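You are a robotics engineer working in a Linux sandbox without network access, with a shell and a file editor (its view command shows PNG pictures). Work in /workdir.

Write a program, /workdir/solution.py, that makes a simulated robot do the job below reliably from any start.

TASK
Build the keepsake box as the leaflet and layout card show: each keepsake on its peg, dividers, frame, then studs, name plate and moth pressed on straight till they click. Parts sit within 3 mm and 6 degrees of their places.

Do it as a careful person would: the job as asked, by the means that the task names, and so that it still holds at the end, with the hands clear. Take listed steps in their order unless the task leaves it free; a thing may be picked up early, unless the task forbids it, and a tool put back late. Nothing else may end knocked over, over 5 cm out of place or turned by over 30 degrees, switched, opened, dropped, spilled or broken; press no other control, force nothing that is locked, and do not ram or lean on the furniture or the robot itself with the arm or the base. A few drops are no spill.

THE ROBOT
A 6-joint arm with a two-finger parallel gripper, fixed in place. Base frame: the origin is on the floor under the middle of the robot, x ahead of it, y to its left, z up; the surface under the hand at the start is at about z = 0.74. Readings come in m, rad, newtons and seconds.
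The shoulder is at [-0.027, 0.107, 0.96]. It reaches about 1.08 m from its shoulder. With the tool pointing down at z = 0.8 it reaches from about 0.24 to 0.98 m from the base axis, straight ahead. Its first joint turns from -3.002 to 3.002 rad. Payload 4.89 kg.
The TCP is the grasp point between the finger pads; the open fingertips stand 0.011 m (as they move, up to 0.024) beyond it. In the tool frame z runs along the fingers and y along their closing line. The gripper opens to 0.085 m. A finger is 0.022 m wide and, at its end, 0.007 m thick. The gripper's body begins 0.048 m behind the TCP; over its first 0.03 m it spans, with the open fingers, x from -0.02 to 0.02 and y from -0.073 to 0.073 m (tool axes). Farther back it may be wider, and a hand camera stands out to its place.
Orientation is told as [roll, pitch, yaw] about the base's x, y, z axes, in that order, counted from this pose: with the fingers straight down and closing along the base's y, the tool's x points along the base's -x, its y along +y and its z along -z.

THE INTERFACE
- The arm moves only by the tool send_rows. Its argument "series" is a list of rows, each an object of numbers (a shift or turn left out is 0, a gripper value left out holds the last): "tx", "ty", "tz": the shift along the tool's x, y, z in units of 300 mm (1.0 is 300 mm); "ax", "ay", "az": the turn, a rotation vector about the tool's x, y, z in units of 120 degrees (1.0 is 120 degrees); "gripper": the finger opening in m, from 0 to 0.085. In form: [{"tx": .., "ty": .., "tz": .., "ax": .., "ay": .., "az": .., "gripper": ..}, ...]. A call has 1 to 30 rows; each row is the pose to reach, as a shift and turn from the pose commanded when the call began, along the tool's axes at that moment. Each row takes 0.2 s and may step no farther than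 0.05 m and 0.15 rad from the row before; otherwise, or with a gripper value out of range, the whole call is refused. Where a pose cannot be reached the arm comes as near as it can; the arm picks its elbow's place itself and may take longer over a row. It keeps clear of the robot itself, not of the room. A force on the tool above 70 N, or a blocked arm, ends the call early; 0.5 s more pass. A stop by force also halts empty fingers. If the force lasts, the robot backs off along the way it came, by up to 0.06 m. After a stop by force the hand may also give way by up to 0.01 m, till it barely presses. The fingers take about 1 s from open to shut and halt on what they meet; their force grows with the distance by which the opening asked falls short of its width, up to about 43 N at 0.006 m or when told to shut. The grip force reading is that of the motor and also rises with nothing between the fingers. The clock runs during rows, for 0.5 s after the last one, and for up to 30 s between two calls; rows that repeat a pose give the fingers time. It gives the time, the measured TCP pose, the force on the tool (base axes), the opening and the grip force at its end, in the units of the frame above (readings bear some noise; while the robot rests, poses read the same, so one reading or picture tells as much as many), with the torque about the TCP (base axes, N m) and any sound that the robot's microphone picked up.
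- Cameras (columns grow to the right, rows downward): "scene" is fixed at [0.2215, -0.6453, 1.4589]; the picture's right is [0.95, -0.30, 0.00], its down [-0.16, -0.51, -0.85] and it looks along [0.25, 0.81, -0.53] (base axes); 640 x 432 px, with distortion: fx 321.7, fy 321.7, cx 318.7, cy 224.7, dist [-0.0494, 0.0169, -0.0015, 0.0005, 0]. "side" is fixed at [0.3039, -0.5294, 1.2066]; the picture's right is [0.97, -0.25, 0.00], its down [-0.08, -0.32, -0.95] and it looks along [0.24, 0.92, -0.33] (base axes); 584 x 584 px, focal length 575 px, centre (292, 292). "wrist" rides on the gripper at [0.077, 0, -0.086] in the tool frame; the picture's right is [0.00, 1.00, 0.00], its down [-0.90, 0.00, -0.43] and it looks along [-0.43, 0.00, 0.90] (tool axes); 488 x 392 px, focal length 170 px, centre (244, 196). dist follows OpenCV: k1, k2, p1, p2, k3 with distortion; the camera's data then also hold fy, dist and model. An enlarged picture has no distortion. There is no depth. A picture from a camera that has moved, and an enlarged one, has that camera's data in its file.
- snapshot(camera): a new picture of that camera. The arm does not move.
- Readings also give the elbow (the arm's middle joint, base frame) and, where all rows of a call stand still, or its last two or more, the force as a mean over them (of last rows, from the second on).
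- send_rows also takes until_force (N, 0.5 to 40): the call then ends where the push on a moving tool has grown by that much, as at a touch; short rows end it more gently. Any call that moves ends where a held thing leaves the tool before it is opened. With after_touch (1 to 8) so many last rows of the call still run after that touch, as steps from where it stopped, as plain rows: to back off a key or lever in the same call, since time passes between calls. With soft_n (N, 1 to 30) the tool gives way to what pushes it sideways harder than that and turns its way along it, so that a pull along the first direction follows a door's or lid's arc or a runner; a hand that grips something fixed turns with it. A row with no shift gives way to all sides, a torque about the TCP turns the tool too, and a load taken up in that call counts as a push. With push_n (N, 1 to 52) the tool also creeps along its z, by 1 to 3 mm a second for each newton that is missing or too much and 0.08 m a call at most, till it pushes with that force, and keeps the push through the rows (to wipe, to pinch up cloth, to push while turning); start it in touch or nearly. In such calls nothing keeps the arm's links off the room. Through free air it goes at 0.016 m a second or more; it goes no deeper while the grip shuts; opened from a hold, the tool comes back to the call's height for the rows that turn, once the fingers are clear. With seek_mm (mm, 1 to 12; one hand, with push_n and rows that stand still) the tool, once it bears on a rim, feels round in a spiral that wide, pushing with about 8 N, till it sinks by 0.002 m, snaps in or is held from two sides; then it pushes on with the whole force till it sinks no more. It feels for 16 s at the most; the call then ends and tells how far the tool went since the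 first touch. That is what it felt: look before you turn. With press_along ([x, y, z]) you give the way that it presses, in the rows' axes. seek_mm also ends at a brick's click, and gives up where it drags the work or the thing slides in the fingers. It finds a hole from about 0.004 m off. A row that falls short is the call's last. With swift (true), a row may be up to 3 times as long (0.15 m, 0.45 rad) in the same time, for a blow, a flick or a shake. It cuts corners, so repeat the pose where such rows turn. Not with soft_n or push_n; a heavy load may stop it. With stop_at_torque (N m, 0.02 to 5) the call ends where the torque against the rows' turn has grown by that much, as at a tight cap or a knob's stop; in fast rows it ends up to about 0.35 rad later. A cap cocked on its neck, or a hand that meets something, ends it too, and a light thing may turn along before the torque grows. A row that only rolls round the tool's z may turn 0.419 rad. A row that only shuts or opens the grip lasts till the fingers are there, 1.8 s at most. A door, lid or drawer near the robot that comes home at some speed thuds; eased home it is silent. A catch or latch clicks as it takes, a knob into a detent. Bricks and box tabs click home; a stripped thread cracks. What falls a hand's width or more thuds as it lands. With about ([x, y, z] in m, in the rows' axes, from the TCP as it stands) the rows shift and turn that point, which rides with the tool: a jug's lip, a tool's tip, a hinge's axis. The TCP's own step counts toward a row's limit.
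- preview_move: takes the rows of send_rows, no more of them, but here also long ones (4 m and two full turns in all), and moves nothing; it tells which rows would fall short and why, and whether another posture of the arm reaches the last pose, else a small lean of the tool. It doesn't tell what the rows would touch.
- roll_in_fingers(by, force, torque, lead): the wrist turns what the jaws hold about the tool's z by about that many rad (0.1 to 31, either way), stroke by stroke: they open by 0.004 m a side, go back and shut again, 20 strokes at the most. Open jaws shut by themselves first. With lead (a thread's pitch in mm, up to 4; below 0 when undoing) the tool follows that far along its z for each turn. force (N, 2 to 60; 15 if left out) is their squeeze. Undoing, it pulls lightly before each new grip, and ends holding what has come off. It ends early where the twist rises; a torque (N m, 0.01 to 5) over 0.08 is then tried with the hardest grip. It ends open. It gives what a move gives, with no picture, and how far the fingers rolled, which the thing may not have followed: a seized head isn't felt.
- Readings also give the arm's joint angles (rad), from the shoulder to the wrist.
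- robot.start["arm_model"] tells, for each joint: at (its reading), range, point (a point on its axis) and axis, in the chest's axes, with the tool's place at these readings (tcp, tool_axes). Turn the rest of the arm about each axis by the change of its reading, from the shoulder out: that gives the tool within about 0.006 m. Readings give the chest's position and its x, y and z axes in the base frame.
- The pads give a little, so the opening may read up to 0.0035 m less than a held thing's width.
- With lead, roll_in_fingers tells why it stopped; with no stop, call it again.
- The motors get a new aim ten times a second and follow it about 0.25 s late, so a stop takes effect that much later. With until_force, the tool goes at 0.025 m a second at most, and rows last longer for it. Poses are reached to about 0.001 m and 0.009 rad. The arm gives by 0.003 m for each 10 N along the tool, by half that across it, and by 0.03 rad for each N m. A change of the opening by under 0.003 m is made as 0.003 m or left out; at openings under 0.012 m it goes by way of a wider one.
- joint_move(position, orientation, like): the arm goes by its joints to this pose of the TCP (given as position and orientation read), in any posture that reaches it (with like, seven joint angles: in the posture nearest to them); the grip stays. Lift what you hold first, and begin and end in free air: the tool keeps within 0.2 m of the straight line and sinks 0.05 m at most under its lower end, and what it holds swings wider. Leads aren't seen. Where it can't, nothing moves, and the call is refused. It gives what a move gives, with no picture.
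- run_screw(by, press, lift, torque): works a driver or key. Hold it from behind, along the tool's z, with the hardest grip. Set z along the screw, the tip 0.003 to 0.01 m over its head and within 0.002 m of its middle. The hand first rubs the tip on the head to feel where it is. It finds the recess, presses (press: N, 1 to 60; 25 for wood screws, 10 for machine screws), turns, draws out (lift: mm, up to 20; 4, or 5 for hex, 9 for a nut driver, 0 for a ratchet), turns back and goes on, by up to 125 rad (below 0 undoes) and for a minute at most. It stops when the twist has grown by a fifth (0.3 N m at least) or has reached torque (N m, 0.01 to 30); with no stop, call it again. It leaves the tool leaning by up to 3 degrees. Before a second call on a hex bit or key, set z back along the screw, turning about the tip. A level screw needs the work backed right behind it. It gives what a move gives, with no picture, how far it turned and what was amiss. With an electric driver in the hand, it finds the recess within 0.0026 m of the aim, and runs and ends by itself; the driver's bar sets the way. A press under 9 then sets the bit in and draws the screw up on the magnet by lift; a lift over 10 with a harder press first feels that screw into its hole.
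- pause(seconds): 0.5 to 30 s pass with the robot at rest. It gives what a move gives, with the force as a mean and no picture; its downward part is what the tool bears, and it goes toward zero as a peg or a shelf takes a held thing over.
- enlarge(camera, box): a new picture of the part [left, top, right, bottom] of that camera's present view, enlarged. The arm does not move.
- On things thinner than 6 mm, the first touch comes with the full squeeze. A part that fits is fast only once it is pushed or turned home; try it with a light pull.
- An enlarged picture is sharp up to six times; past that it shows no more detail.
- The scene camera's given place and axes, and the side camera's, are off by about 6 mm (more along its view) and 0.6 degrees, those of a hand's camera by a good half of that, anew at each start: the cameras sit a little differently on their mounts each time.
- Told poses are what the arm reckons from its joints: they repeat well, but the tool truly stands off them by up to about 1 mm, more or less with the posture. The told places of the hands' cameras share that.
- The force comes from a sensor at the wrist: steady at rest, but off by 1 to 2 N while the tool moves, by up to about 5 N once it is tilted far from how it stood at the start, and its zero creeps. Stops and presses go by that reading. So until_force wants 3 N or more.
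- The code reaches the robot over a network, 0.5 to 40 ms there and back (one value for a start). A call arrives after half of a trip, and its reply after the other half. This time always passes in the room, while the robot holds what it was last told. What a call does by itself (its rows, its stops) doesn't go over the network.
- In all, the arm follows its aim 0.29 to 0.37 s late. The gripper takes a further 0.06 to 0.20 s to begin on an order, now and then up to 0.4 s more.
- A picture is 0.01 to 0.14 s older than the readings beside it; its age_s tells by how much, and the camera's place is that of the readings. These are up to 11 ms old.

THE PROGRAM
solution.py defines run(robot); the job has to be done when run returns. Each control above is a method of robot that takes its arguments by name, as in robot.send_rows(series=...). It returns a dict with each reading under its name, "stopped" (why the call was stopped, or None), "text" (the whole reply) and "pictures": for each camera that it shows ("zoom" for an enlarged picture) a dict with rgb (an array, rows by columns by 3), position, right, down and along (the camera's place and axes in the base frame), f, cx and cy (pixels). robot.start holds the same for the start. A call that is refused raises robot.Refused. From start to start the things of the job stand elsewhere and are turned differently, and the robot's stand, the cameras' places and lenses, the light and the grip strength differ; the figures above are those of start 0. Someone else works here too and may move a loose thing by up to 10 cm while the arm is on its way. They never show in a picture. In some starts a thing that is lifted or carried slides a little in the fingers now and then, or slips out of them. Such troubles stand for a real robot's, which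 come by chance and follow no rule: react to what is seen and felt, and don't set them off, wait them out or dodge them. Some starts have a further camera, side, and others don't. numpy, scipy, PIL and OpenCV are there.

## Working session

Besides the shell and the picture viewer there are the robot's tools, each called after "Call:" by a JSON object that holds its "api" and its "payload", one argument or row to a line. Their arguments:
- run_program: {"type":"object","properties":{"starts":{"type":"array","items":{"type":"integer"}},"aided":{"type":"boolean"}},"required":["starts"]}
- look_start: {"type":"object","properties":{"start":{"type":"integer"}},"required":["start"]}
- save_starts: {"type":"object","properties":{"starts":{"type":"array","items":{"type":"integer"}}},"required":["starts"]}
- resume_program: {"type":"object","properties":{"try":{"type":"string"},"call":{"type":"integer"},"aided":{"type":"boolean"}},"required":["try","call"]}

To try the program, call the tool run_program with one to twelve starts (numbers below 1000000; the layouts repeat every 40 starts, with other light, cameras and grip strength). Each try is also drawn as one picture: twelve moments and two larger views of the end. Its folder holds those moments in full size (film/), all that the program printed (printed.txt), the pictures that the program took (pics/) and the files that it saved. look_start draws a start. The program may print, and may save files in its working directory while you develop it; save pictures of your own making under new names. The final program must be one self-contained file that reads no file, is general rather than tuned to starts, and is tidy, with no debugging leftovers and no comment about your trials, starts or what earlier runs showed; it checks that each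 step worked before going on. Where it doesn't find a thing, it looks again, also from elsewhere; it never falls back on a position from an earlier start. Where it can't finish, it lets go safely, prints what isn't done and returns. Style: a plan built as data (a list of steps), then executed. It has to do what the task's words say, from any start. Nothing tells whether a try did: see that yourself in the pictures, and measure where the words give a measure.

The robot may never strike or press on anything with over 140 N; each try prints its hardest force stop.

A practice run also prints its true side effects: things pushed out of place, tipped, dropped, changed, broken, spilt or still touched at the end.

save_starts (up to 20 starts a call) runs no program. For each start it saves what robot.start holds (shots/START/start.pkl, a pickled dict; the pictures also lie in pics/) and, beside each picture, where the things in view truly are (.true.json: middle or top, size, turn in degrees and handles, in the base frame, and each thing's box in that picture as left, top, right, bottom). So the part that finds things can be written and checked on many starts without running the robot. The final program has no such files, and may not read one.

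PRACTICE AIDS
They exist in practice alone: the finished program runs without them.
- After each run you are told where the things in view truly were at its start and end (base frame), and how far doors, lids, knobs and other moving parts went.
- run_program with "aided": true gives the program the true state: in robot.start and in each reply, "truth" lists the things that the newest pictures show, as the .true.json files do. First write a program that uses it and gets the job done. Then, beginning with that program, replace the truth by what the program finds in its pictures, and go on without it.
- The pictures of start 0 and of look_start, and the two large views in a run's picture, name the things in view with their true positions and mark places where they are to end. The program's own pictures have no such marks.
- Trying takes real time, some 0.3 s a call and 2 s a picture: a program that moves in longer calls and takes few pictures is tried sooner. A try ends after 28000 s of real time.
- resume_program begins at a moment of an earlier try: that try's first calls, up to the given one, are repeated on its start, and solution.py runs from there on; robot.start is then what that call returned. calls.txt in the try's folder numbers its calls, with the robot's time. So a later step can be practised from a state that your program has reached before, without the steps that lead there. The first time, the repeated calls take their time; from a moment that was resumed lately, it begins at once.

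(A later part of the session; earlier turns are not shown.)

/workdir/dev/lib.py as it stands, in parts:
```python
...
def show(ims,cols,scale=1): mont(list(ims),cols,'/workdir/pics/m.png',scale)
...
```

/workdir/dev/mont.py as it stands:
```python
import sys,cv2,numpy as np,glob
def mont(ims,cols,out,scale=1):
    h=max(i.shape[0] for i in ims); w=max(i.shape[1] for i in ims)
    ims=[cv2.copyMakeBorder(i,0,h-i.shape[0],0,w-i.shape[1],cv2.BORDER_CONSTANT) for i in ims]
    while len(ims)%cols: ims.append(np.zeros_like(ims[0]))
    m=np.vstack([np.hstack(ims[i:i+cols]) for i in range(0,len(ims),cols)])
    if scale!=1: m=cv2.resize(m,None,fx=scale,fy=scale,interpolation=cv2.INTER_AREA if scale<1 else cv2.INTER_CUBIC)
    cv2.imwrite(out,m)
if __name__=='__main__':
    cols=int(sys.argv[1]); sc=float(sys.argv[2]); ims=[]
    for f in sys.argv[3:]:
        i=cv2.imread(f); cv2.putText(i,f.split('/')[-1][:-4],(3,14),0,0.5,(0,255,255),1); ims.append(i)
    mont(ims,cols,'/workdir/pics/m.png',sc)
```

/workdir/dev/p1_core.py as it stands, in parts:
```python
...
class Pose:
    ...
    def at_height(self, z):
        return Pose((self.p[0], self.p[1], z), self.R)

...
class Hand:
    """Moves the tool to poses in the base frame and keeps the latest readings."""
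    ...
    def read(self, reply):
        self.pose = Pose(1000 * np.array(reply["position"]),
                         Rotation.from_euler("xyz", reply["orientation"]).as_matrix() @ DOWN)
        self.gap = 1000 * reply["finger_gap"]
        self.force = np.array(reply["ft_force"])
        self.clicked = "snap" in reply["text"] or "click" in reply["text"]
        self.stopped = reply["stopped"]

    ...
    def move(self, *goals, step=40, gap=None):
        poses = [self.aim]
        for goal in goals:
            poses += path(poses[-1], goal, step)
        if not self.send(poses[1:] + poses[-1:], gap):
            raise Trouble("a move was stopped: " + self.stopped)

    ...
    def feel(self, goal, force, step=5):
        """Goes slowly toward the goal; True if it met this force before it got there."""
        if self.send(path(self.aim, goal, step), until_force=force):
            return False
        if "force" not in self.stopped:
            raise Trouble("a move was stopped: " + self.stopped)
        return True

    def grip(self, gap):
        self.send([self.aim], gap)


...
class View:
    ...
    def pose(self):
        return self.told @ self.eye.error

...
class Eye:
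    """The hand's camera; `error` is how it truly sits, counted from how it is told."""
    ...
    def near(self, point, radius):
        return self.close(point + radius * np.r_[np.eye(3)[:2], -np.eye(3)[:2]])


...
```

```bash
cd /workdir && cat dev/p7_handle.py dev/p8_build.py; cat dev/lib.py dev/v.py dev/lg.sh
```

```text
# ---------------------------------------------------------------- taking and putting down

def crowding(room):
    return 1.5 * max(0.0, 6 - room)


class Handler(Scout):
    """Takes parts up and puts them down. `held` is the part in the fingers, in the tool's axes."""

    def __init__(self, robot):
        super().__init__(robot)
        self.grip = self.taken_at = None

    def room(self, tool, gap, blocks):
        """The hand's clearance at this pose; far below 0 if the arm cannot lift from there."""
        if not (reachable(tool) and reachable(tool + 25 * Z)):
            return -99.0
        points = tool @ hand_points(round(gap))
        return clearance(points, blocks, 6.0) if points[:, 2].min() > self.bench.z else -99.0

    def best_place(self, grip, places, blocks):
        """Of these poses for a part, the one that is easiest with this grip, and its cost."""
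        best = (None, np.inf)
        for pose in sorted(places, key=lambda pose: abs(posture(pose @ grip.pose)[2])):
            twist = abs(posture(pose @ grip.pose)[2]) / 2
            if twist < best[1]:
                room = self.room(pose @ grip.pose, grip.release, blocks)
                if room > 0.5 and twist + crowding(room) < best[1]:
                    best = (pose, twist + crowding(room))
        return best

    def choose_grip(self, part, seats):
        """The best grip of the part, and the seat to take it to; no seat if the grip is only
        good for moving the part to an easier place."""
        blocks = self.bench.blocks(without=part)
        best, least, seat_for = None, np.inf, {}
        for grip in sorted(part.kind.grips, key=lambda grip: grip.cost):
            tool = grip.tool(part.pose)
            cost = grip.cost + abs(posture(tool)[2]) / 2 + 10 * (not grip.exact)
            if cost >= least:
                continue
            room = self.room(tool, grip.width + grip.play, blocks)
            if room < 1 or cost + crowding(room) >= least:
                continue
            seat, seating = self.best_place(grip, seats, blocks) if grip.exact else (None, 0.0)
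            cost += crowding(room) + min(seating, 20)
            if cost < least and (seat or part.kind in SMALL_KINDS):
                best, least = (grip, seat), cost
        if best is None:
            raise Trouble("there is no room to grip it")
        return best

    def measure(self, part):
        """Looks at the part where it is thought to be. Gives its pose and the share that fits."""
        view = self.eye.close(part.corners(9))
        shape, freedom = part.kind.shape, part.kind.freedom
        return max(fine_fit(view, shape, part.pose, freedom), fit([view], shape, part.pose, freedom, (4, 2, 1, 0.7)),
                   key=lambda found: found[1])

    def pick(self, part, grip):
        hand, kind = self.hand, part.kind
        opening = grip.width + grip.play
        rise = max(TALLEST + 12, part.corners()[:, 2].max() - self.bench.z + 10) - (
            (grip.tool(part.pose) @ hand_points(round(opening)))[:, 2].min() - self.bench.z)
        self.travel(within_reach(grip.tool(part.pose) + rise * Z), opening)
        pose, share = self.measure(part)
        if share < 0.35 or apart(pose.p, part.pose.p) > 4:
            raise Trouble("it is no longer where it was seen")
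        part.pose = pose
        tool = grip.tool(part.pose)
        hand.settle(within_reach(tool + rise * Z))
        if hand.feel(tool, 5):
            raise Trouble("the fingers met something on the way down")
        pose, share = self.measure(part)
        if share < 0.25 or apart(pose.p, part.pose.p) > 3:
            raise Trouble("it is not between the fingers")
        hand.grip(0)
        if abs(hand.gap - grip.width) > 1.3 + 0.03 * grip.width:
            hand.grip(opening)
            raise Trouble("what the fingers closed on is %.0f mm wide" % hand.gap)
        self.bench.loose.remove(part)
        self.grip, self.held, self.taken_at = grip, Part(kind, grip.pose.inv()), hand.pose
        if kind in SMALL_KINDS:
            shift = grip.pose.inv() @ (part.pose.inv() @ pose.p) - self.held.pose.p
            standing = (hand.pose @ (self.held.pose + shift * X)).at_height(part.pose.p[2])
            self.held.pose = hand.pose.inv() @ self.measure(Part(kind, standing))[0]
        hand.move(hand.aim + 20 * tool.R @ grip.pose.R.T @ Z, step=10)

    def carried(self):
        """The held part in the base frame."""
        return Part(self.held.kind, self.hand.pose @ self.held.pose)

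    def let_go(self):
        """Opens the fingers a little and lifts them clear."""
        hand = self.hand
        hand.aim = hand.pose
        hand.grip(self.grip.release)
        self.held = None
        hand.move(within_reach(hand.aim + 45 * Z), step=15)

    def put_back(self):
        """Puts the held part down where it was taken from."""
        self.travel(self.taken_at + 55 * Z)
        self.hand.settle(self.taken_at + 25 * Z)
        self.hand.feel(self.taken_at + -2 * Z, 10)
        self.bench.loose.append(self.carried())
        self.let_go()

    def set_aside(self):
        """Puts the held part down on a free bit of table that is easy to reach."""
        hand, bench, held = self.hand, self.bench, self.held
        radius = np.linalg.norm(Part(held.kind, Pose()).corners()[:, :2], axis=1).max()
        for point in bench.free_spots(hand.pose.p, radius + 30)[:30]:
            places = [flat(point, a * DEG) for a in range(0, 360, 15)]
            place, cost = self.best_place(self.grip, places, bench.blocks())
            if cost < 2:
                tool = place @ held.pose.inv()
                self.travel(tool + (TALLEST + 12) * Z)
                hand.feel(tool + -3 * Z, 4)
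                if self.carried().pose.p[2] > bench.z + 14:
                    raise Trouble("something is in the way on the table")
                self.let_go()
                return self.look_round(point)
        raise Trouble("there is no free place on the table")


# ---------------------------------------------------------------- building

TRIES = 6


class Builder(Handler):
    """Carries out the steps of the plan."""

    def do(self, step):
        """Tries the step till it has worked; gives the last trouble if it never does."""
        last = None
        for _ in range(TRIES):
            try:
                part = self.find(step.kind)
                grip, seat = self.choose_grip(part, step.kind.poses_like(self.bench.box @ step.seat))
                self.pick(part, grip)
                if seat is None:
                    self.set_aside()
                    continue
                self.bench.built.append(step.fit(self, seat))
                return None
            except Trouble as trouble:
                last = trouble
                print("%s: %s" % (step.kind.name, trouble))
                self.recover()
        return last

    def recover(self):
        """Gets the hand free and looks at what the trouble has left."""
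        hand, bench = self.hand, self.bench
        point = np.r_[hand.pose.p[:2], bench.z]
        if self.held and hand.gap < self.grip.width - 2:
            self.held = None
        hand.aim = hand.pose
        hand.move(within_reach(hand.aim.at_height(max(hand.aim.p[2], bench.z + 110))), step=15)
        bench.loose = [part for part in bench.loose if part.kind not in SMALL_KINDS]
        if self.held and self.held.kind in SMALL_KINDS:
            self.set_aside()
        elif self.held:
            self.put_back()
        else:
            self.look_round(point)

    def check_hold(self):
        """Measures how far the held part has slid down in the fingers."""
        part = self.carried()
        view = self.eye.close(np.r_[part.corners(6), part.corners(6) - 12 * Z])
        seeds = [part.pose + -slid * Z for slid in range(0, 17, 2)]
        pose, share = best_fit([view], part.kind.shape, seeds, FREE[[2]], (1.0, 0.7))
        slid = part.pose.p[2] - pose.p[2]
        if abs(slid) > 1.5:
            self.held.pose = self.hand.pose.inv() @ pose
        if slid > 6:
            raise Trouble("it slid in the fingers")

    def aim_at_tip(self, seat, shape, height):
        """Brings the held part over a peg or pin, as the camera sees that. Gives the seat as measured."""
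        tool = (seat + (height + 24) * Z) @ self.held.pose.inv()
        self.travel(tool + tool.R @ (4 - self.held.corners()[:, 0].max(), 0, 0))
        self.check_hold()
        tip = seat + height * Z
        view = self.eye.near(tip.p, 14)
        view.cover(self.carried().corners())
        found, share = best_fit([view], shape, around(tip, 1.5), SLIDE, (1.5, 0.8, 0.5))
        if share > 0.4 and apart(found.p, tip.p) < 3.5:
            seat += found.p - tip.p
        self.hand.settle((seat + (height + 10) * Z) @ self.held.pose.inv())
        return seat

    def lower(self, seat, force):
        """Lowers the held part toward the seat till it bears on something. Gives its height over the seat."""
        self.hand.feel((seat + -4 * Z) @ self.held.pose.inv(), force)
        return self.carried().pose.p[2] - seat.p[2]

    def thread_on(self, seat, shape, height):
        """Puts the hole of the held part on a peg or pin, trying round about where it does not go on."""
        seat = self.aim_at_tip(seat, shape, height)
        for miss in np.array([0 * X, X, -X, Y, -Y]) @ self.hand.pose.R.T * 1.4:
            if self.lower(seat + miss, 5) < height - 3:
                return seat + miss
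            self.hand.move(self.hand.pose + 6 * Z)
        raise Trouble("it does not go on")

    def confirm(self, kind, seat):
        """Looks whether a part of this kind sits at the seat, and gives it."""
        pose, share = self.measure(Part(kind, seat))
        if share < 0.3 or apart(pose.p, seat.p) > 2.5 or abs(wrap(pose.yaw - seat.yaw)) > 5 * DEG:
            raise Trouble("it is not seen in its place")
        return Part(kind, pose)

    def set_on_peg(self, seat):
        kind = self.held.kind
        seat = self.thread_on(seat, PEG, PEG_TOP - FLOOR)
        if self.carried().pose.p[2] - seat.p[2] > 1.5:
            self.lower(seat, 12)
        self.let_go()
        return self.confirm(kind, seat)

    def aim_at_box(self, seat, height):
        """Brings the held part over its seat, as the camera sees the box and the part. Gives the seat as measured."""
        hand, bench, held = self.hand, self.bench, self.held
        self.travel((seat + (height + 14) * Z) @ held.pose.inv())
        part = self.carried()
        view = self.eye.close(np.r_[part.corners(10), bench.box @ BOX_CORNERS])
        shape = part.kind.shape if part.kind is FRAME else Body(part.kind.shape.pieces)
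        pose, share = fit([view], shape, part.pose, SLIDE_AND_TURN, (2, 1.2, 0.8))
        if share > 0.3:
            held.pose = hand.pose.inv() @ pose
        if part.kind is not FRAME:
            view.cover(self.carried().corners(1))
            box, share = fit([view], BOX_RIM, bench.box, STAY_LEVEL, (3, 1.5, 1.0))
            if share > 0.5:
                box = box.at_height(bench.z)
                seat, bench.box = box @ bench.box.inv() @ seat, box
        hand.settle((seat + (height + 6) * Z) @ held.pose.inv())
        return seat

    def slide_into_grooves(self, seat):
        kind = self.held.kind
        seat = self.aim_at_box(seat, RIM - FLOOR)
        if self.lower(seat, 5) > 5:
            raise Trouble("it does not go into its grooves")
        self.let_go()
        return self.confirm(kind, seat)

    def lay_on_pins(self, seat):
        kind = self.held.kind
        seat = self.aim_at_box(seat, PIN_TOP - RIM)
        if self.lower(seat, 10) > 5:
            raise Trouble("it does not go down over the pins")
        self.let_go()
        return self.confirm(kind, seat)

    def press_on(self, seat):
        hand, kind = self.hand, self.held.kind
        seat = self.thread_on(seat, PIN, PIN_TOP - FRAME_TOP)
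        while not hand.clicked and hand.force[2] < 50 and hand.pose.p[2] - hand.aim.p[2] < 17:
            hand.move(hand.aim + -2.5 * Z)
        if not hand.clicked:
            raise Trouble("it did not click")
        hand.move(hand.pose)
        self.let_go()
        return self.confirm(kind, seat)


@dataclass
class Step:
    """Take a part of this kind and fit it at this seat, which is given in the box's axes."""
    kind: Kind
    seat: Pose
    fit: callable


CARD = {51: (REEL, THIMBLE, BEAD), 0: (PAWN, FLOWER, BELL), -51: (ACORN, PULL, BOBBIN)}
PLAN = [
    *(Step(kind, flat((x, y, FLOOR)), Builder.set_on_peg) for y, row in CARD.items() for x, kind in zip((-64, 0, 64), row)),
    *(Step(LONG, flat((0, y, FLOOR)), Builder.slide_into_grooves) for y in (25.5, -25.5)),
    *(Step(SHORT, flat((x, 0, FLOOR), np.pi / 2), Builder.slide_into_grooves) for x in (-32, 32)),
    Step(FRAME, flat((0, 0, RIM)), Builder.lay_on_pins),
    *(Step(STUD, flat((x, y, FRAME_TOP)), Builder.press_on) for y in (80, -80) for x in (-100, 100)),
    Step(PLATE, flat((0, -80, FRAME_TOP)), Builder.press_on),
    Step(MOTH, flat((0, 80, FRAME_TOP)), Builder.press_on),
]


def run(robot):
    builder = Builder(robot)
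    builder.get_bearings()
    builder.survey()
    for number, step in enumerate(PLAN):
        trouble = builder.do(step)
        if trouble:
            print("Not done:", ", ".join(left.kind.name for left in PLAN[number:]))
            return
    builder.travel(builder.hand.aim.at_height(builder.bench.z + 250))
    print("The keepsake box is built.")
import glob,pickle,sys,os,json
for _f in sorted(glob.glob('/workdir/dev/p[0-9]_*.py')): exec(compile(open(_f).read(),_f,'exec'))
sys.path.insert(0,'/workdir/dev')
from mont import mont
np.set_printoptions(precision=2,suppress=True,linewidth=170)
class O: pass
def load(folder,tags=None,eye=None):
    out=[]; n=0
    with open(folder+'/views.pkl','rb') as f:
        while True:
            try: d=pickle.load(f)
            except EOFError: break
            n+=1
            if tags is not None and not (tags(n-1,d['tag']) if callable(tags) else (d['tag'] in tags or n-1 in tags)): continue
            h=O(); h.pose=Pose(d['p'],d['R']); h.gap=d['gap']; e=eye or O()
            if eye is None: e.error=Pose(d['ep'],d['eR'])
            d['pic']['rgb']=cv2.imdecode(d['pic']['rgb'],1)
            v=View(d['pic'],h,e); v.tag=d['tag']; v.n=n-1; out.append(v)
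    return out
def bgr(v,label=True,mask=False):
    i=np.ascontiguousarray(v.rgb[...,::-1]).copy()
    if mask: cv2.drawContours(i,cv2.findContours(1-v.open,0,1)[0],-1,(0,0,255),1)
    if label: cv2.putText(i,'%d %s'%(v.n,v.tag),(3,14),0,0.5,(0,255,255),1)
    return i
def show(ims,cols,scale=1): mont(list(ims),cols,'/workdir/pics/m.png',scale)
def old(run,idx):
    """views of the early experiments on start 0"""
    G=pickle.load(open(f'/workdir/runs/{run}_start0/geo.pkl','rb')); out=[]
    for i in idx:
        tag,pic,r=G[i]; rob=O(); rob.start=dict(r or G[0][2]); h=Hand(rob); e=O(); e.error=Pose((-1.57,1.51,-3.56+0.5),turn(np.array([-0.1,3.9,1.9])/1000))
        v=View(pic,h,e); v.tag=tag; v.n=i; out.append(v)
    return out
def grid(v,pose,size,cell,step=10,gain=1):
    sh=Sheet(pose,size,cell); c,ok=sh.draw(v); im=np.ascontiguousarray(np.clip(c*gain,0,255)[::-1,:,::-1].astype(np.uint8)); h,w=im.shape[:2]; o=im.copy()
    for x in np.arange(-1000,1000,step):
        u=int(round((w-1)/2+x/cell)); r=int(round((h-1)/2-x/cell))
        cv2.line(o,(u,0),(u,h),(0,0,255) if x==0 else (255,255,0),1); cv2.line(o,(0,r),(w,r),(0,0,255) if x==0 else (255,255,0),1)
        cv2.putText(im,'%d'%x,(u+2,h-3),0,0.35,(0,255,255),1); cv2.putText(im,'%d'%x,(2,r-2),0,0.35,(0,255,255),1)
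    return cv2.addWeighted(im,0.7,o,0.3,0)
def draw(im,v,shape,pose,col=(0,255,0)):
    for u in v.project(pose@shape.outline(v,pose)[0]): cv2.circle(im,tuple(np.round(u*8).astype(int)),6,col,-1,cv2.LINE_AA,3)
    return im
def getbox(f):
    b=pickle.load(open(f+'/box2.pkl','rb')); e=O(); e.error=Pose(b['ep'],b['eR']); return Pose(b['p'],b['R']),e
def truth(n):
    T={}
    for f in glob.glob(f'/workdir/shots/{n}/pics/*.true.json'):
        for t in json.load(open(f))['things']: T[(t['name'],tuple(t['centre']))]=t
    return [(t['name'].split()[-1] if 'divider' not in t['name'] else t['name'].split()[0],np.array(t['centre'])*1000,t['yaw']) for t in T.values()]
# v.py cols scale run:start:view[,view] ...   shows views with their logged fits
exec(open('/workdir/dev/lib.py').read())
def fits(f):
    out=[]
    with open(f+'/fits.pkl','rb') as h:
        while True:
            try: out.append(pickle.load(h))
            except EOFError: return out
def shp(n):
    s=globals()[n]; return s.shape if isinstance(s,Kind) else s
if __name__=='__main__':
    ims=[]
    for a in sys.argv[3:]:
        r,s,ids=a.split(':'); raw=ids.endswith('r'); ids=[int(i) for i in ids.strip('r').split(',')]; f=glob.glob(f'/workdir/runs/{r}_start{s}*')[0] if not os.path.isdir(f'/workdir/runs/{r}_start{s}') else f'/workdir/runs/{r}_start{s}'; F=fits(f)
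        for v in load(f,ids):
            im=bgr(v,mask=False); G=[q for q in F if q['v']==v.n]
            if G and ('recognise' in G[0]['who']): G=[max(G,key=lambda q:q['share'])]
            if not raw:
                for q in G:
                    if 'rack' in q['who'] and q['share']<0.4: continue
                    try:
                        for u in v.project(Pose(q['p'],q['R'])@shp(q['shape']).outline(v,Pose(q['p'],q['R']))[0]): cv2.circle(im,tuple(np.round(u*8).astype(int)),4,(0,255,0),-1,cv2.LINE_AA,3)
                    except Exception as e: pass
            ims.append(im)
    show(ims,int(sys.argv[1]),float(sys.argv[2]))
#!/bin/bash
# lg.sh run start from-pattern lines
grep -v "search_rack\|recognise\|calibrate" /workdir/runs/$1_start$2/log.txt | awk -v p="$3" '$0~p{f=1} f' | sed -e 's/the force on the tool changed.*/FORCE/' -e 's/; the commanded pose.*//' -e 's/stopped in //' -e 's/  */ /g' | cut -c1-150 | head -${4:-30}
```

```bash
cd /workdir && dev/lg.sh 020 6 "STEP stud" 75; ls runs/020_start6 | head -20
```

```text
[424|541] == STEP stud [-100. 80. 49.5] real 464
[427|545] found [449.01 499.62 739.56] yaw 52.0 up 1.00
[427|545] grip cost 0.0 [ 0. 0. 25.] lean 0 rock 0 play 12 seat True
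[429|548] fit v153 measure<pick STUD share 0.84 d(tool) [ 0.08 -0.14 0. ] dyaw 0.00
[429|548] fit v153 measure<pick STUD share 0.84 d(tool) [ 0.1 -0.14 0. ] dyaw 0.00
[433|555] rows 9 {'until_force': 5} z 764.2 gap 27.6 F [ 0.3 -0.5 -0.4] 
[434|555] fit v154 measure<pick STUD share 0.95 d(tool) [-0.22 0.19 -0. ] dyaw 0.00
[434|555] fit v154 measure<pick STUD share 0.88 d(tool) [-0.23 0.18 -0. ] dyaw 0.00
[436|556] fit v155 measure<pick STUD share 0.95 d(tool) [ 0.48 -0.27 0. ] dyaw 0.00
[436|556] fit v155 measure<pick STUD share 0.93 d(tool) [ 0.47 -0.34 0. ] dyaw 0.00
[437|558] held gap 16.0 [ 0.26 -0.27 24.74] nominal [ 0. 0. 25.]
[440|562] fit v156 check_hold<aim_at_tip STUD share 0.90 d(tool) [ 0. 0. -0.03] dyaw 0.00
[441|562] fit v157 aim_at_tip<thread_on PIN share 0.88 d(tool) [ 0.79 -0.18 -0. ] dyaw 0.00
[445|568] rows 5 {'until_force': 5} z 814.3 gap 16.0 F [ 1.1 -0.1 -0.9] row 5: FORCE
[445|568] lower -> 0.5
[449|572] fit v158 measure<confirm STUD share 0.83 d(tool) [-0.54 -0.02 0. ] dyaw 0.00
[449|572] fit v158 measure<confirm STUD share 0.76 d(tool) [-0.55 -0.07 0. ] dyaw 0.00
[449|572] -> None [-99.88 79.71 49.5 ]
[449|572] == STEP stud [100. 80. 49.5] real 494
[452|574] found [579.13 704.65 739.56] yaw 128.7 up 1.00
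[452|574] grip cost 0.0 [ 0. 0. 25.] lean 0 rock 0 play 12 seat True
[454|577] fit v161 measure<pick STUD share 0.85 d(tool) [-0.13 0.22 -0. ] dyaw 0.00
[454|577] fit v161 measure<pick STUD share 0.84 d(tool) [-0.15 0.22 -0. ] dyaw 0.00
[458|584] rows 9 {'until_force': 5} z 764.1 gap 28.3 F [-0.5 0.3 -0.1] 
[459|584] fit v162 measure<pick STUD share 0.96 d(tool) [-0.21 0.06 -0. ] dyaw 0.00
[459|584] fit v162 measure<pick STUD share 0.99 d(tool) [-0.2 0.07 -0. ] dyaw 0.00
[461|585] fit v163 measure<pick STUD share 1.00 d(tool) [ 0.09 -0.23 0. ] dyaw 0.00
[461|585] fit v163 measure<pick STUD share 0.90 d(tool) [ 0.15 -0.33 0. ] dyaw 0.00
[462|586] held gap 16.0 [-0.11 -0.23 24.54] nominal [ 0. 0. 25.]
[465|592] fit v164 check_hold<aim_at_tip STUD share 0.82 d(tool) [ 0. 0. -0.14] dyaw 0.00
[466|592] fit v165 aim_at_tip<thread_on PIN share 0.94 d(tool) [ 0.66 -0.1 0. ] dyaw 0.00
[470|598] rows 5 {'until_force': 5} z 815.2 gap 16.0 F [ 0.6 -0.1 1.7] row 5: FORCE
[470|598] lower -> 1.6
[471|599] rows 2 {} z 815.2 gap 16.0 F [-0.1 -0.3 4.3] 
[472|600] rows 2 {} z 815.1 gap 16.0 F [0.5 0.4 9.1] 
[473|601] rows 2 {} z 815.1 gap 16.0 F [-1.1 -0.5 13.1] 
[474|602] rows 2 {} z 815.0 gap 16.0 F [ 0. -0.9 17.7] 
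[475|604] rows 2 {} z 813.6 gap 16.0 F [-1. 0.3 19.1] 
[476|604] rows 2 {} z 813.6 gap 16.0 F [-1.1 -2.1 22.9] 
[477|606] rows 2 {} z 813.6 gap 16.0 F [-2.6 -2.6 28.4] 
[478|607] rows 2 {} z 813.5 gap 16.0 F [-2.9 -2.8 32.2] 
[478|607] recover
[479|608] !! TROUBLE in recover a move was stopped: the arm fell short
[481|612] END real 561
box2.pkl
calls.txt
film
film.png
fits.pkl
log.txt
pics
printed.txt
solution.py
views.pkl
```

```bash
cd /workdir && dev/lg.sh 020 0 "STEP long" 70
```

```text
[275|354] == STEP long divider [ 0. 25.5 6. ] real 299
[278|358] found [805.24 364.86 744.75] yaw -45.0 up 1.00
[278|358] grip cost 6.8 [-24. 0. 42.5] lean 0 rock 0 play 9 seat True
[280|362] fit v107 measure<pick LONG share 0.48 d(tool) [ 2. -0.1 -0.01] dyaw -0.02
[280|362] fit v107 measure<pick LONG share 0.42 d(tool) [-0.32 -0.1 0. ] dyaw -0.00
[284|368] rows 5 {'until_force': 5} z 787.2 gap 12.0 F [-0.3 -0.6 0. ] 
[285|368] fit v108 measure<pick LONG share 0.56 d(tool) [-2.36 -0.13 -0. ] dyaw 0.03
[285|368] fit v108 measure<pick LONG share 0.57 d(tool) [-2.35 -0.15 -0. ] dyaw 0.02
[287|371] held gap 2.9 [-24. 0. 42.5] nominal [-24. 0. 42.5]
[290|376] fit v109 aim_at_box<slide_into_grooves None share 0.69 d(tool) [-0.18 0.06 -0. ] dyaw 0.06
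[290|376] fit v109 aim_at_box<slide_into_grooves BOX_RIM share 0.83 d(tool) [-0.54 0.67 0.15] dyaw 0.18
[293|380] rows 9 {'until_force': 5} z 812.1 gap 2.9 F [ 0. -0.5 -0.4] row 6: FORCE
[293|380] lower -> 24.0
[293|380] recover
[294|382] put_back
[300|393] rows 6 {'until_force': 10} z 787.2 gap 2.9 F [-1.8 -1.7 3.8] 
[304|398] found [854.77 413.96 744.75] yaw -44.9 up 1.00
[304|398] grip cost 6.8 [-24. 0. 42.5] lean 0 rock 0 play 9 seat True
[306|401] fit v111 measure<pick LONG share 0.66 d(tool) [0.25 0.15 0. ] dyaw -0.05
[306|401] fit v111 measure<pick LONG share 0.66 d(tool) [0.25 0.16 0. ] dyaw -0.05
[310|407] rows 5 {'until_force': 5} z 787.3 gap 12.0 F [-0.5 -0.7 0.6] 
[311|407] fit v112 measure<pick LONG share 0.54 d(tool) [-0.26 -0.11 0. ] dyaw 0.01
[311|407] fit v112 measure<pick LONG share 0.53 d(tool) [-0.26 -0.12 0. ] dyaw 0.01
[313|410] held gap 2.9 [-24. 0. 42.5] nominal [-24. 0. 42.5]
[316|415] fit v113 aim_at_box<slide_into_grooves None share 0.88 d(tool) [ 0.18 -0.37 0. ] dyaw -0.07
[316|415] fit v113 aim_at_box<slide_into_grooves BOX_RIM share 0.78 d(tool) [-0.12 -0.18 0.22] dyaw -0.01
[320|422] rows 9 {'until_force': 5} z 788.2 gap 2.9 F [-0.5 -0.8 0.6] row 9: FORCE
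[320|422] lower -> -0.1
[323|425] fit v114 measure<confirm LONG share 0.32 d(tool) [-0.95 -0.25 -0. ] dyaw 0.02
[323|425] fit v114 measure<confirm LONG share 0.32 d(tool) [-0.14 -0.24 0. ] dyaw 0.02
[323|425] -> None [ 0.95 25.26 6. ]
[323|425] == STEP long divider [ 0. -25.5 6. ] real 363
[325|428] found [806.61 363.87 744.75] yaw -44.9 up 1.00
[325|428] grip cost 7.8 [-36. 0. 42.5] lean 0 rock 0 play 9 seat True
[327|431] fit v116 measure<pick LONG share 0.66 d(tool) [0.12 0.06 0. ] dyaw 0.03
[327|431] fit v116 measure<pick LONG share 0.61 d(tool) [0.07 0.06 0. ] dyaw 0.06
[331|437] rows 5 {'until_force': 5} z 786.7 gap 12.5 F [-0.5 -0.8 0.3] 
[332|437] fit v117 measure<pick LONG share 0.56 d(tool) [-1.79 -0.32 0.01] dyaw -0.04
[332|437] fit v117 measure<pick LONG share 0.57 d(tool) [ 0.16 -0.32 0. ] dyaw -0.03
[334|440] held gap 2.9 [-36. 0. 42.5] nominal [-36. 0. 42.5]
[337|445] fit v118 aim_at_box<slide_into_grooves None share 0.74 d(tool) [ 0.99 -0.26 0. ] dyaw 0.05
[337|445] fit v118 aim_at_box<slide_into_grooves BOX_RIM share 0.80 d(tool) [ 0.13 -0. 0.2 ] dyaw -0.03
[341|451] rows 9 {'until_force': 5} z 800.9 gap 3.1 F [-0.9 -0.3 0.7] row 8: FORCE
[341|451] lower -> 13.0
[341|451] recover
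[342|453] put_back
[347|463] rows 6 {'until_force': 10} z 787.9 gap 2.9 F [-1.3 -3.2 5.6] 
[351|469] found [807.81 362.28 744.75] yaw -45.1 up 1.00
[351|469] grip cost 7.8 [-36. 0. 42.5] lean 0 rock 0 play 9 seat True
[353|472] fit v120 measure<pick LONG share 0.59 d(tool) [ 0.1 -0.1 -0. ] dyaw -0.01
[353|472] fit v120 measure<pick LONG share 0.60 d(tool) [ 0.1 -0.1 -0. ] dyaw -0.01
[357|478] rows 5 {'until_force': 5} z 787.2 gap 11.7 F [-0.1 -1.1 -0.2] 
[358|478] fit v121 measure<pick LONG share 0.73 d(tool) [ 0.19 -0.07 0. ] dyaw 0.02
[358|478] fit v121 measure<pick LONG share 0.71 d(tool) [ 0.21 -0.07 0. ] dyaw 0.03
[360|481] held gap 2.9 [-36. 0. 42.5] nominal [-36. 0. 42.5]
[363|486] fit v122 aim_at_box<slide_into_grooves None share 0.94 d(tool) [-0.07 -0.37 0. ] dyaw -0.16
[363|486] fit v122 aim_at_box<slide_into_grooves BOX_RIM share 0.82 d(tool) [ 0.15 -0.1 0.01] dyaw 0.19
[367|493] rows 9 {'until_force': 5} z 788.3 gap 2.9 F [-1. -1.2 0.9] row 9: FORCE
[367|493] lower -> 0.2
[370|496] fit v123 measure<confirm LONG share 0.73 d(tool) [-0.62 -0.54 -0. ] dyaw -0.03
[370|496] fit v123 measure<confirm LONG share 0.71 d(tool) [-0.22 -0.56 -0. ] dyaw -0.05
[370|496] -> None [ 0.62 -26.04 6. ]
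[370|496] == STEP short divider [-32. 0. 6.] real 430
[372|499] found [780.65 339.97 744.75] yaw -45.0 up 1.00
[372|499] grip cost 6.4 [ 0. 0. 46.5] lean 0 rock 0 play 9 seat True
[374|502] fit v125 measure<pick SHORT share 0.55 d(tool) [0.08 0.04 0. ] dyaw 0.08
[374|502] fit v125 measure<pick SHORT share 0.48 d(tool) [0.08 0.04 0. ] dyaw 0.08
[378|508] rows 4 {'until_force': 5} z 791.0 gap 11.7 F [-0.7 -1.2 -0.1] 
[379|508] fit v126 measure<pick SHORT share 0.50 d(tool) [-0.05 -0.15 0. ] dyaw -0.04
[379|508] fit v126 measure<pick SHORT share 0.51 d(tool) [-0.05 -0.15 0. ] dyaw -0.05
```

```bash
cd /workdir && grep -n "^\[44[45]\|^\[47[0-9]" runs/020_start6/log.txt | cut -c1-260; sed -n 470,480p runs/020_start6/calls.txt; for s in 0 3 4 7 8; do echo == $s; grep -c heard runs/020_start$s/log.txt; done; dev/lg.sh 020 7 "STEP stud" 200 | grep -v " fit v" | cut -c1-110 | head -70
```

```text
401:[445|568]    rows 5 {'until_force': 5} z 814.3 gap 16.0 F [ 1.1 -0.1 -0.9] stopped in row 5: the force on the tool changed by as much as was asked; the commanded pose now lies on the row's line, as far along as the tool got heard: snap
402:[445|568]   lower -> 0.5
425:[470|598]    rows 5 {'until_force': 5} z 815.2 gap 16.0 F [ 0.6 -0.1  1.7] stopped in row 5: the force on the tool changed by as much as was asked; the commanded pose now lies on the row's line, as far along as the tool got 
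426:[470|598]   lower -> 1.6
427:[471|599]    rows 2 {} z 815.2 gap 16.0 F [-0.1 -0.3  4.3]  
428:[472|600]    rows 2 {} z 815.1 gap 16.0 F [0.5 0.4 9.1]  
429:[473|601]    rows 2 {} z 815.1 gap 16.0 F [-1.1 -0.5 13.1]  
430:[474|602]    rows 2 {} z 815.0 gap 16.0 F [ 0.  -0.9 17.7]  
431:[475|604]    rows 2 {} z 813.6 gap 16.0 F [-1.   0.3 19.1]  
432:[476|604]    rows 2 {} z 813.6 gap 16.0 F [-1.1 -2.1 22.9]  
433:[477|606]    rows 2 {} z 813.6 gap 16.0 F [-2.6 -2.6 28.4]  
434:[478|607]    rows 2 {} z 813.5 gap 16.0 F [-2.9 -2.8 32.2]  
435:[478|607]    recover
436:[479|608] !! TROUBLE in recover a move was stopped: the arm fell short
470 598.2 s send_rows
471 599.2 s send_rows
472 600.3 s send_rows
473 601.4 s send_rows
474 602.4 s send_rows
475 603.5 s send_rows
476 604.5 s send_rows
477 605.5 s send_rows
478 606.6 s send_rows
479 608.0 s send_rows
480 609.1 s send_rows
== 0
4
== 3
1
== 4
0
== 7
0
== 8
0
[440|571] == STEP stud [-100. 80. 49.5] real 487
[443|575] found [445.72 704.34 739.71] yaw 122.7 up 1.00
[443|575] grip cost 0.0 [ 0. 0. 25.] lean nan rock 0 play 12 seat True
[449|585] rows 8 {'until_force': 5} z 764.8 gap 28.4 F [0.2 0. 0.6] 
[453|588] held gap 15.9 [-0.32 -0.31 25.09] nominal [ 0. 0. 25.]
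[461|598] rows 5 {'until_force': 5} z 819.6 gap 15.9 F [0.2 0.5 0. ] row 5: FORCE
[461|598] lower -> 5.3
[463|600] rows 4 {'until_force': 5} z 815.9 gap 15.9 F [0.8 0.3 1.1] row 4: FORCE
[463|600] lower -> 1.6
[464|602] rows 2 {} z 815.9 gap 15.9 F [0.1 0. 4.3] 
[465|603] rows 2 {} z 815.8 gap 15.9 F [0.1 0. 9.2] 
[466|604] rows 2 {} z 815.7 gap 15.9 F [ 0. -0.4 13.2] 
[467|605] rows 2 {} z 815.6 gap 15.9 F [-1. -1.6 18.6] 
[468|606] rows 2 {} z 814.2 gap 15.9 F [-1.5 -1.9 20.1] 
[469|607] rows 2 {} z 814.2 gap 15.9 F [-0.9 -1.1 24.9] 
[470|608] rows 2 {} z 814.1 gap 15.9 F [-2.2 -1.7 30.6] 
[471|609] rows 2 {} z 814.1 gap 15.9 F [-3. -2.5 34.3] 
[471|609] recover
[472|611] !! TROUBLE in recover a move was stopped: the arm fell short
[474|614] END real 555
```

```bash
cd /workdir && python3 dev/v.py 3 1 020:0:107,108,109,118,117,122
```

```text
(no output)
```

View /workdir/pics/m.png

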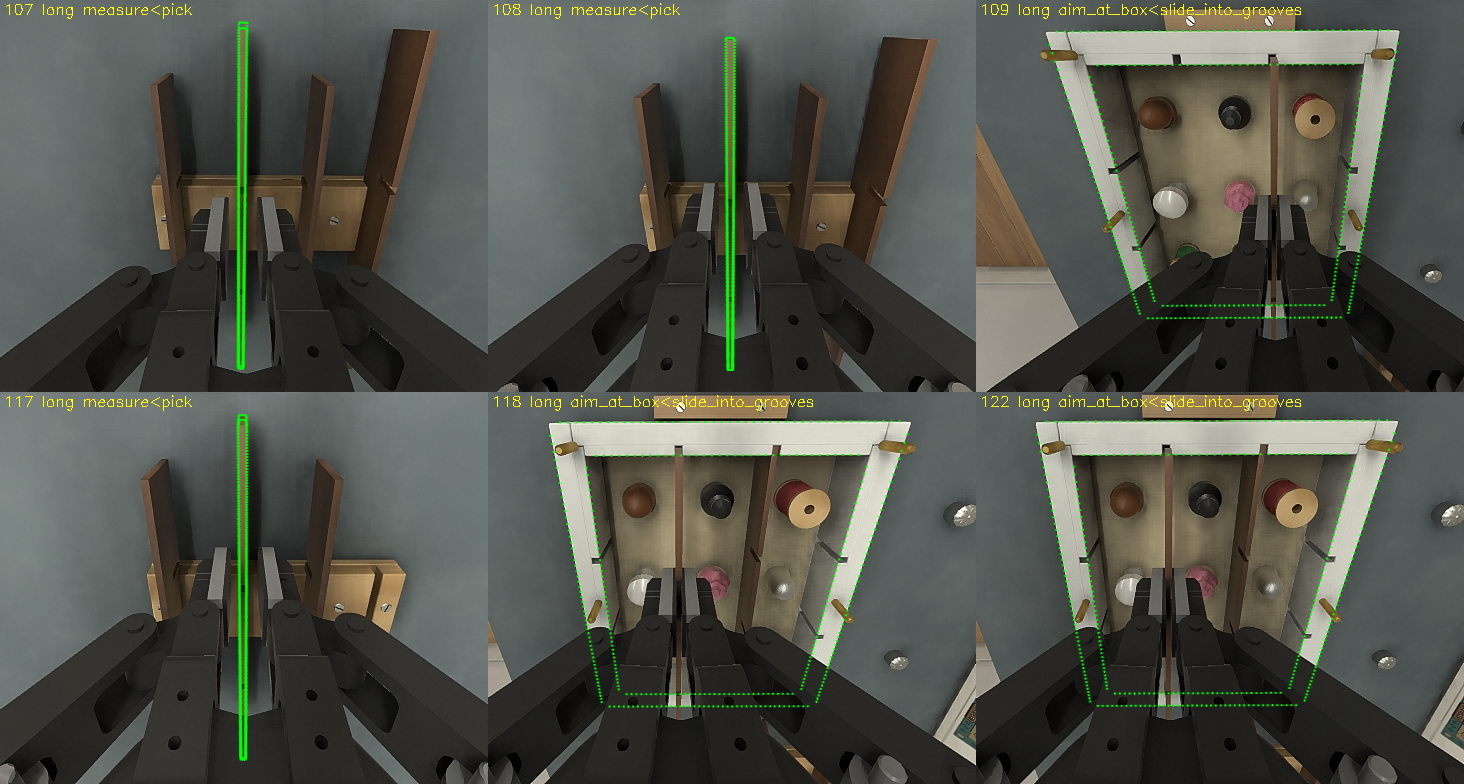

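```bash
cd /workdir && grep -h -B3 "heard" runs/020_start0/log.txt runs/020_start3/log.txt runs/019_start*/log.txt | grep "rows" | sed -e 's/stopped in row.*tool got/FORCE/' | cut -c1-150; cat runs/020_start0/printed.txt | tail -20
```

```text
[456|617]    rows 2 {} z 816.0 gap 16.1 F [-1.1 -0.4  8.8]  
[457|618]    rows 2 {} z 815.9 gap 16.1 F [-1.2 -3.4 12.5]  
[458|620]    rows 2 {} z 815.8 gap 16.1 F [-3.8 -1.9 18.3]  
[459|621]    rows 2 {} z 814.9 gap 16.1 F [-2.5 -3.4 20.6]  heard: snap
[485|654]    rows 2 {} z 816.5 gap 16.1 F [-0.8 -1.   5.7]  
[486|655]    rows 2 {} z 816.4 gap 16.1 F [-2.5 -1.6 10.2]  
[487|656]    rows 2 {} z 816.4 gap 16.1 F [-1.3 -2.4 13.5]  
[488|658]    rows 2 {} z 815.5 gap 16.1 F [-4.8 -2.8 18.1]  heard: snap
[514|690]    rows 2 {} z 817.1 gap 16.1 F [-0.7 -1.2  6.7]  
[515|691]    rows 2 {} z 816.9 gap 16.1 F [-1.3 -1.9 11.1]  
[516|692]    rows 2 {} z 816.0 gap 16.1 F [-2.4 -1.3 14.3]  heard: snap
[541|722]    rows 2 {} z 816.4 gap 16.1 F [-0.9 -1.7  7.1]  
[542|724]    rows 2 {} z 816.4 gap 16.1 F [-1.3 -1.9 11.6]  
[543|725]    rows 2 {} z 816.3 gap 16.1 F [-2.5 -0.2 16.2]  
[544|726]    rows 2 {} z 815.3 gap 16.1 F [-5.1 -0.8 21.9]  heard: snap
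[819|1083]    rows 5 {'until_force': 5} z 819.0 gap 15.6 F [ 0.3 -0.6  0.3] FORCE 
[821|1086]    rows 4 {'until_force': 5} z 814.2 gap 15.6 F [ 1.6  1.3 -0.1] FORCE heard: snap
long divider: it does not go into its grooves
long divider: it does not go into its grooves
name plate: it did not click
ABORT a move was stopped: the arm fell short
```

```bash
cd /workdir && dev/lg.sh 020 0 "STEP stud" 200 | grep "lower\|held\|STEP" | cut -c1-100; dev/lg.sh 020 0 "STEP name" 200 | grep -v " fit v" | cut -c1-100; cat > dev/t_x.py <<'EOF'

def run(robot):
    h=Hand(robot)
    def st(t): print(t,'z %.2f'%h.pose.p[2],'aim %.1f'%h.aim.p[2],np.round(h.force,1),'gap %.1f'%h.gap,h.clicked)
    a0=h.aim
    for k in range(7):
        h.move(h.aim+-2.5*Z); st('p')
    r=robot.pause(seconds=1); print(r['text'][-200:], [k for k in r if k not in('text','pictures')])
    top=h.pose.p[2]
    h.move(h.aim.at_height(top)); st('unload')
    for k in range(5):
        h.move(h.aim+2*Z); st('pull')
EOF
cat dev/p1_core.py dev/t_x.py > solution.py
```

```text
[433|587] == STEP stud [-100. 80. 49.5] real 513
[446|604] held gap 16.1 [ 0.75 -0.09 25.05] nominal [ 0. 0. 25.]
[454|615] lower -> 1.8
[463|624] == STEP stud [100. 80. 49.5] real 557
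[475|639] held gap 16.1 [ 0.56 -0.08 25.55] nominal [ 0. 0. 25.]
[484|653] lower -> 1.9
[492|661] == STEP stud [-100. -80. 49.5] real 601
[505|677] held gap 16.1 [-0.02 -0.02 25.85] nominal [ 0. 0. 25.]
[513|688] lower -> 2.1
[520|695] == STEP stud [100. -80. 49.5] real 638
[532|710] held gap 16.1 [ 0.82 -0.23 25.14] nominal [ 0. 0. 25.]
[540|721] lower -> 2.1
[548|730] == STEP name plate [ 0. -80. 49.5] real 676
[560|742] held gap 18.7 [-0.12 -0.18 25.15] nominal [ 0. 0. 25.]
[568|754] lower -> 2.2
[548|730] == STEP name plate [ 0. -80. 49.5] real 676
[551|733] found [517.62 665.44 739.75] yaw -116.5 up 1.00
[551|733] grip cost 0.0 [ 0. 0. 25.] lean 0 rock 0 play 12 seat True
[556|740] rows 8 {'until_force': 5} z 764.9 gap 30.4 F [-0.3 -0.4 0.3] 
[560|742] held gap 18.7 [-0.12 -0.18 25.15] nominal [ 0. 0. 25.]
[568|754] rows 5 {'until_force': 5} z 816.6 gap 18.7 F [ 0.1 -0.8 1.6] row 5: FORCE
[568|754] lower -> 2.2
[569|755] rows 2 {} z 816.5 gap 18.7 F [-0.8 -1. 4.6] 
[570|756] rows 2 {} z 816.3 gap 18.7 F [-0.2 -1.4 11.2] 
[571|757] rows 2 {} z 816.2 gap 18.7 F [-1.9 -3.1 16.3] 
[572|758] rows 2 {} z 816.1 gap 18.7 F [-3. -4.5 22.6] 
[573|759] rows 2 {} z 815.9 gap 18.7 F [-2.4 -2.7 26.9] 
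[574|760] rows 2 {} z 813.8 gap 18.7 F [-3.8 -5.3 27.5] 
[575|761] rows 2 {} z 813.8 gap 18.7 F [-7.5 -5.4 32.7] 
[576|762] rows 2 {} z 813.8 gap 18.7 F [-9. -6.7 39.8] 
[576|762] recover
[577|764] !! TROUBLE in recover a move was stopped: the arm fell short
[579|768] END real 739
```

Call:
{"api": "resume_program", "payload": {
  "try": "020_start6",
  "call": 470
}}

```text
start 6: the program ran to its end; ended at 613 s after 14 calls; force stops 0; side effects: sb stud2 is still touched; picture: runs/021_start6/film.png
truly, at the start (base frame, m): long divider middle [0.911, 0.329, 0.76], turned -45.0 degrees; short divider middle [0.887, 0.304, 0.76], turned -45.0 degrees; long divider middle [0.961, 0.378, 0.76], turned -45.0 degrees; short divider middle [0.936, 0.354, 0.76], turned -45.0 degrees; red thread reel middle [0.766, 0.192, 0.754], turned -61.0 degrees; silver thimble middle [0.835, 0.244, 0.752], turned -37.0 degrees; blue melon bead middle [0.817, 0.302, 0.75], turned -124.0 degrees; chess pawn middle [0.816, 0.159, 0.755], turned -178.0 degrees; clay flower middle [0.606, 0.272, 0.751], turned -84.0 degrees; brass bell middle [0.713, 0.226, 0.754], turned -151.0 degrees; wooden acorn middle [0.843, 0.12, 0.754], turned -113.0 degrees; china drawer pull middle [0.513, 0.403, 0.752], turned 28.0 degrees; green thread bobbin middle [0.854, 0.425, 0.75], turned 134.0 degrees; face frame middle [0.371, 0.656, 0.746], turned 143.0 degrees; corner stud middle [0.578, 0.567, 0.745], turned 170.0 degrees; corner stud middle [0.65, 0.63, 0.745], turned -129.0 degrees
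truly, at the end (base frame, m): long divider middle [0.671, 0.461, 0.761], turned -45.0 degrees; short divider middle [0.631, 0.465, 0.761], turned 45.0 degrees; long divider middle [0.635, 0.424, 0.761], turned 135.0 degrees; short divider middle [0.676, 0.42, 0.761], turned 45.0 degrees; red thread reel middle [0.644, 0.524, 0.76], turned -16.0 degrees; silver thimble middle [0.69, 0.478, 0.757], turned -11.0 degrees; blue melon bead middle [0.735, 0.434, 0.756], turned -91.0 degrees; chess pawn middle [0.608, 0.487, 0.76], turned -115.0 degrees; clay flower middle [0.653, 0.442, 0.757], turned -74.0 degrees; brass bell middle [0.698, 0.398, 0.76], turned -173.0 degrees; wooden acorn middle [0.572, 0.451, 0.759], turned -46.0 degrees; china drawer pull middle [0.617, 0.406, 0.758], turned 30.0 degrees; green thread bobbin middle [0.662, 0.362, 0.756], turned 138.0 degrees; face frame middle [0.653, 0.443, 0.784], turned -45.0 degrees; corner stud middle [0.578, 0.567, 0.745], turned 170.0 degrees; corner stud middle [0.65, 0.63, 0.745], turned -129.0 degrees
p z 815.30 aim 812.8 [-0.1 -0.3  4.3] gap 16.0 False
p z 815.20 aim 810.3 [0.5 0.4 9.1] gap 16.0 False
p z 815.20 aim 807.8 [-1.1 -0.5 13.1] gap 16.0 False
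p z 815.10 aim 805.3 [ 0.  -0.9 17.7] gap 16.0 False
p z 813.70 aim 802.8 [-1.   0.3 19.1] gap 16.0 False
p z 813.70 aim 800.3 [-1.  -1.5 23. ] gap 16.0 False
p z 813.70 aim 797.8 [-2.4 -2.4 28.1] gap 16.0 False
 [0.377, 1.009, 0.0, 0.906, 1.916, 1.573, 0.122]
elbow: [0.392, 0.1391, 1.1871]
chest position: [-0.0007, -0.0004, 0.9599]
chest axes: [[1.0, 0.0, 0.0008], [0.0, 1.0, 0.0005], [-0.0008, -0.0005, 1.0]] ['stopped', 'time_s', 'position', 'orientation', 'ft_force', 'mean force', 'ft_torque', 'finger_gap', 'grasp_force', 'joint angles', 'elbow', 'chest position', 'chest axes']
unload z 814.00 aim 813.7 [3.8 0.8 0.3] gap 16.0 False
pull z 815.00 aim 815.7 [ 2.3 -0.8 -1.1] gap 16.0 False
pull z 817.30 aim 817.7 [ 0.5  0.7 -0.8] gap 16.0 False
pull z 819.10 aim 819.7 [-0.5 -0.2 -0.2] gap 16.0 False
pull z 821.00 aim 821.7 [-0.2 -0.2 -0.5] gap 16.0 False
pull z 824.00 aim 823.7 [ 0.1  0.1 -0.7] gap 16.0 False
```

```bash
cd /workdir
cat > dev/t_x.py <<'EOF'

def run(robot):
    h=Hand(robot); e=Eye(robot,h)
    def st(t): print(t,'z %.2f'%h.pose.p[2],'aim %.1f'%h.aim.p[2],np.round(h.force,1),'gap %.1f'%h.gap,h.clicked)
    def pic(n): cv2.imwrite(n+'.png',e.near(h.pose@(0,0,20),22).rgb[...,::-1])
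    a0=h.aim; pic('a')
    for k in range(6):
        h.move(h.aim+-2.5*Z)
    st('p'); pic('b')
    top=h.pose.p[2]
    h.move(h.aim.at_height(top)); st('unload'); pic('c')
    h.grip(23); h.move(a0+20*Z); h.grip(0); pic('d')
    h.feel(a0,4); st('touch')
    for k in range(10):
        h.move(h.aim+-2.5*Z); st('p')
        if h.clicked: break
    pic('e')
    h.move(a0+20*Z); pic('f')
EOF
cat dev/p1_core.py dev/t_x.py > solution.py
```

```text
(no output)
```

Call:
{"api": "resume_program", "payload": {
  "try": "020_start6",
  "call": 470
}}

```text
start 6: the program ran to its end; ended at 618 s after 24 calls; force stops 0; side effects: none; picture: runs/022_start6/film.png
truly, at the start (base frame, m): long divider middle [0.911, 0.329, 0.76], turned -45.0 degrees; short divider middle [0.887, 0.304, 0.76], turned -45.0 degrees; long divider middle [0.961, 0.378, 0.76], turned -45.0 degrees; short divider middle [0.936, 0.354, 0.76], turned -45.0 degrees; red thread reel middle [0.766, 0.192, 0.754], turned -61.0 degrees; silver thimble middle [0.835, 0.244, 0.752], turned -37.0 degrees; blue melon bead middle [0.817, 0.302, 0.75], turned -124.0 degrees; chess pawn middle [0.816, 0.159, 0.755], turned -178.0 degrees; clay flower middle [0.606, 0.272, 0.751], turned -84.0 degrees; brass bell middle [0.713, 0.226, 0.754], turned -151.0 degrees; wooden acorn middle [0.843, 0.12, 0.754], turned -113.0 degrees; china drawer pull middle [0.513, 0.403, 0.752], turned 28.0 degrees; green thread bobbin middle [0.854, 0.425, 0.75], turned 134.0 degrees; face frame middle [0.371, 0.656, 0.746], turned 143.0 degrees; corner stud middle [0.578, 0.567, 0.745], turned 170.0 degrees; corner stud middle [0.65, 0.63, 0.745], turned -129.0 degrees
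truly, at the end (base frame, m): long divider middle [0.672, 0.461, 0.761], turned -45.0 degrees; short divider middle [0.631, 0.465, 0.761], turned 45.0 degrees; long divider middle [0.636, 0.424, 0.761], turned 135.0 degrees; short divider middle [0.676, 0.42, 0.761], turned 45.0 degrees; red thread reel middle [0.644, 0.524, 0.76], turned -16.0 degrees; silver thimble middle [0.69, 0.478, 0.757], turned -11.0 degrees; blue melon bead middle [0.735, 0.434, 0.756], turned -91.0 degrees; chess pawn middle [0.608, 0.487, 0.76], turned -115.0 degrees; clay flower middle [0.653, 0.442, 0.757], turned -74.0 degrees; brass bell middle [0.699, 0.398, 0.76], turned -173.0 degrees; wooden acorn middle [0.572, 0.451, 0.759], turned -46.0 degrees; china drawer pull middle [0.617, 0.406, 0.758], turned 30.0 degrees; green thread bobbin middle [0.663, 0.362, 0.756], turned 138.0 degrees; face frame middle [0.653, 0.443, 0.784], turned -45.0 degrees; corner stud middle [0.578, 0.567, 0.745], turned 170.0 degrees; corner stud middle [0.65, 0.63, 0.745], turned -129.0 degrees
p z 813.80 aim 800.3 [-1.  -1.7 23.3] gap 16.0 False
unload z 813.90 aim 813.8 [2.2 1.3 0.6] gap 16.0 False
touch z 825.90 aim 825.9 [ 0.5 -0.3  0.3] gap 0.0 False
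p z 825.70 aim 823.4 [-0.5 -0.5  4.8] gap 0.0 False
p z 825.20 aim 820.9 [-0.6 -0.9  8.5] gap 0.0 False
p z 825.10 aim 818.4 [ 0.1 -1.1 11.5] gap 0.0 False
p z 824.90 aim 815.9 [-1.7 -0.6 16.9] gap 0.0 False
p z 824.80 aim 813.4 [-1.7 -2.2 20.3] gap 0.0 False
p z 824.10 aim 810.9 [-4.  -1.5 23.4] gap 0.0 True
```

```bash
cd /workdir && python3 -c "
exec(open('dev/lib.py').read())
show([cv2.imread('runs/022_start6/%s.png'%n) for n in 'abcdef'],3,0.9)"
```

```text
(no output)
```

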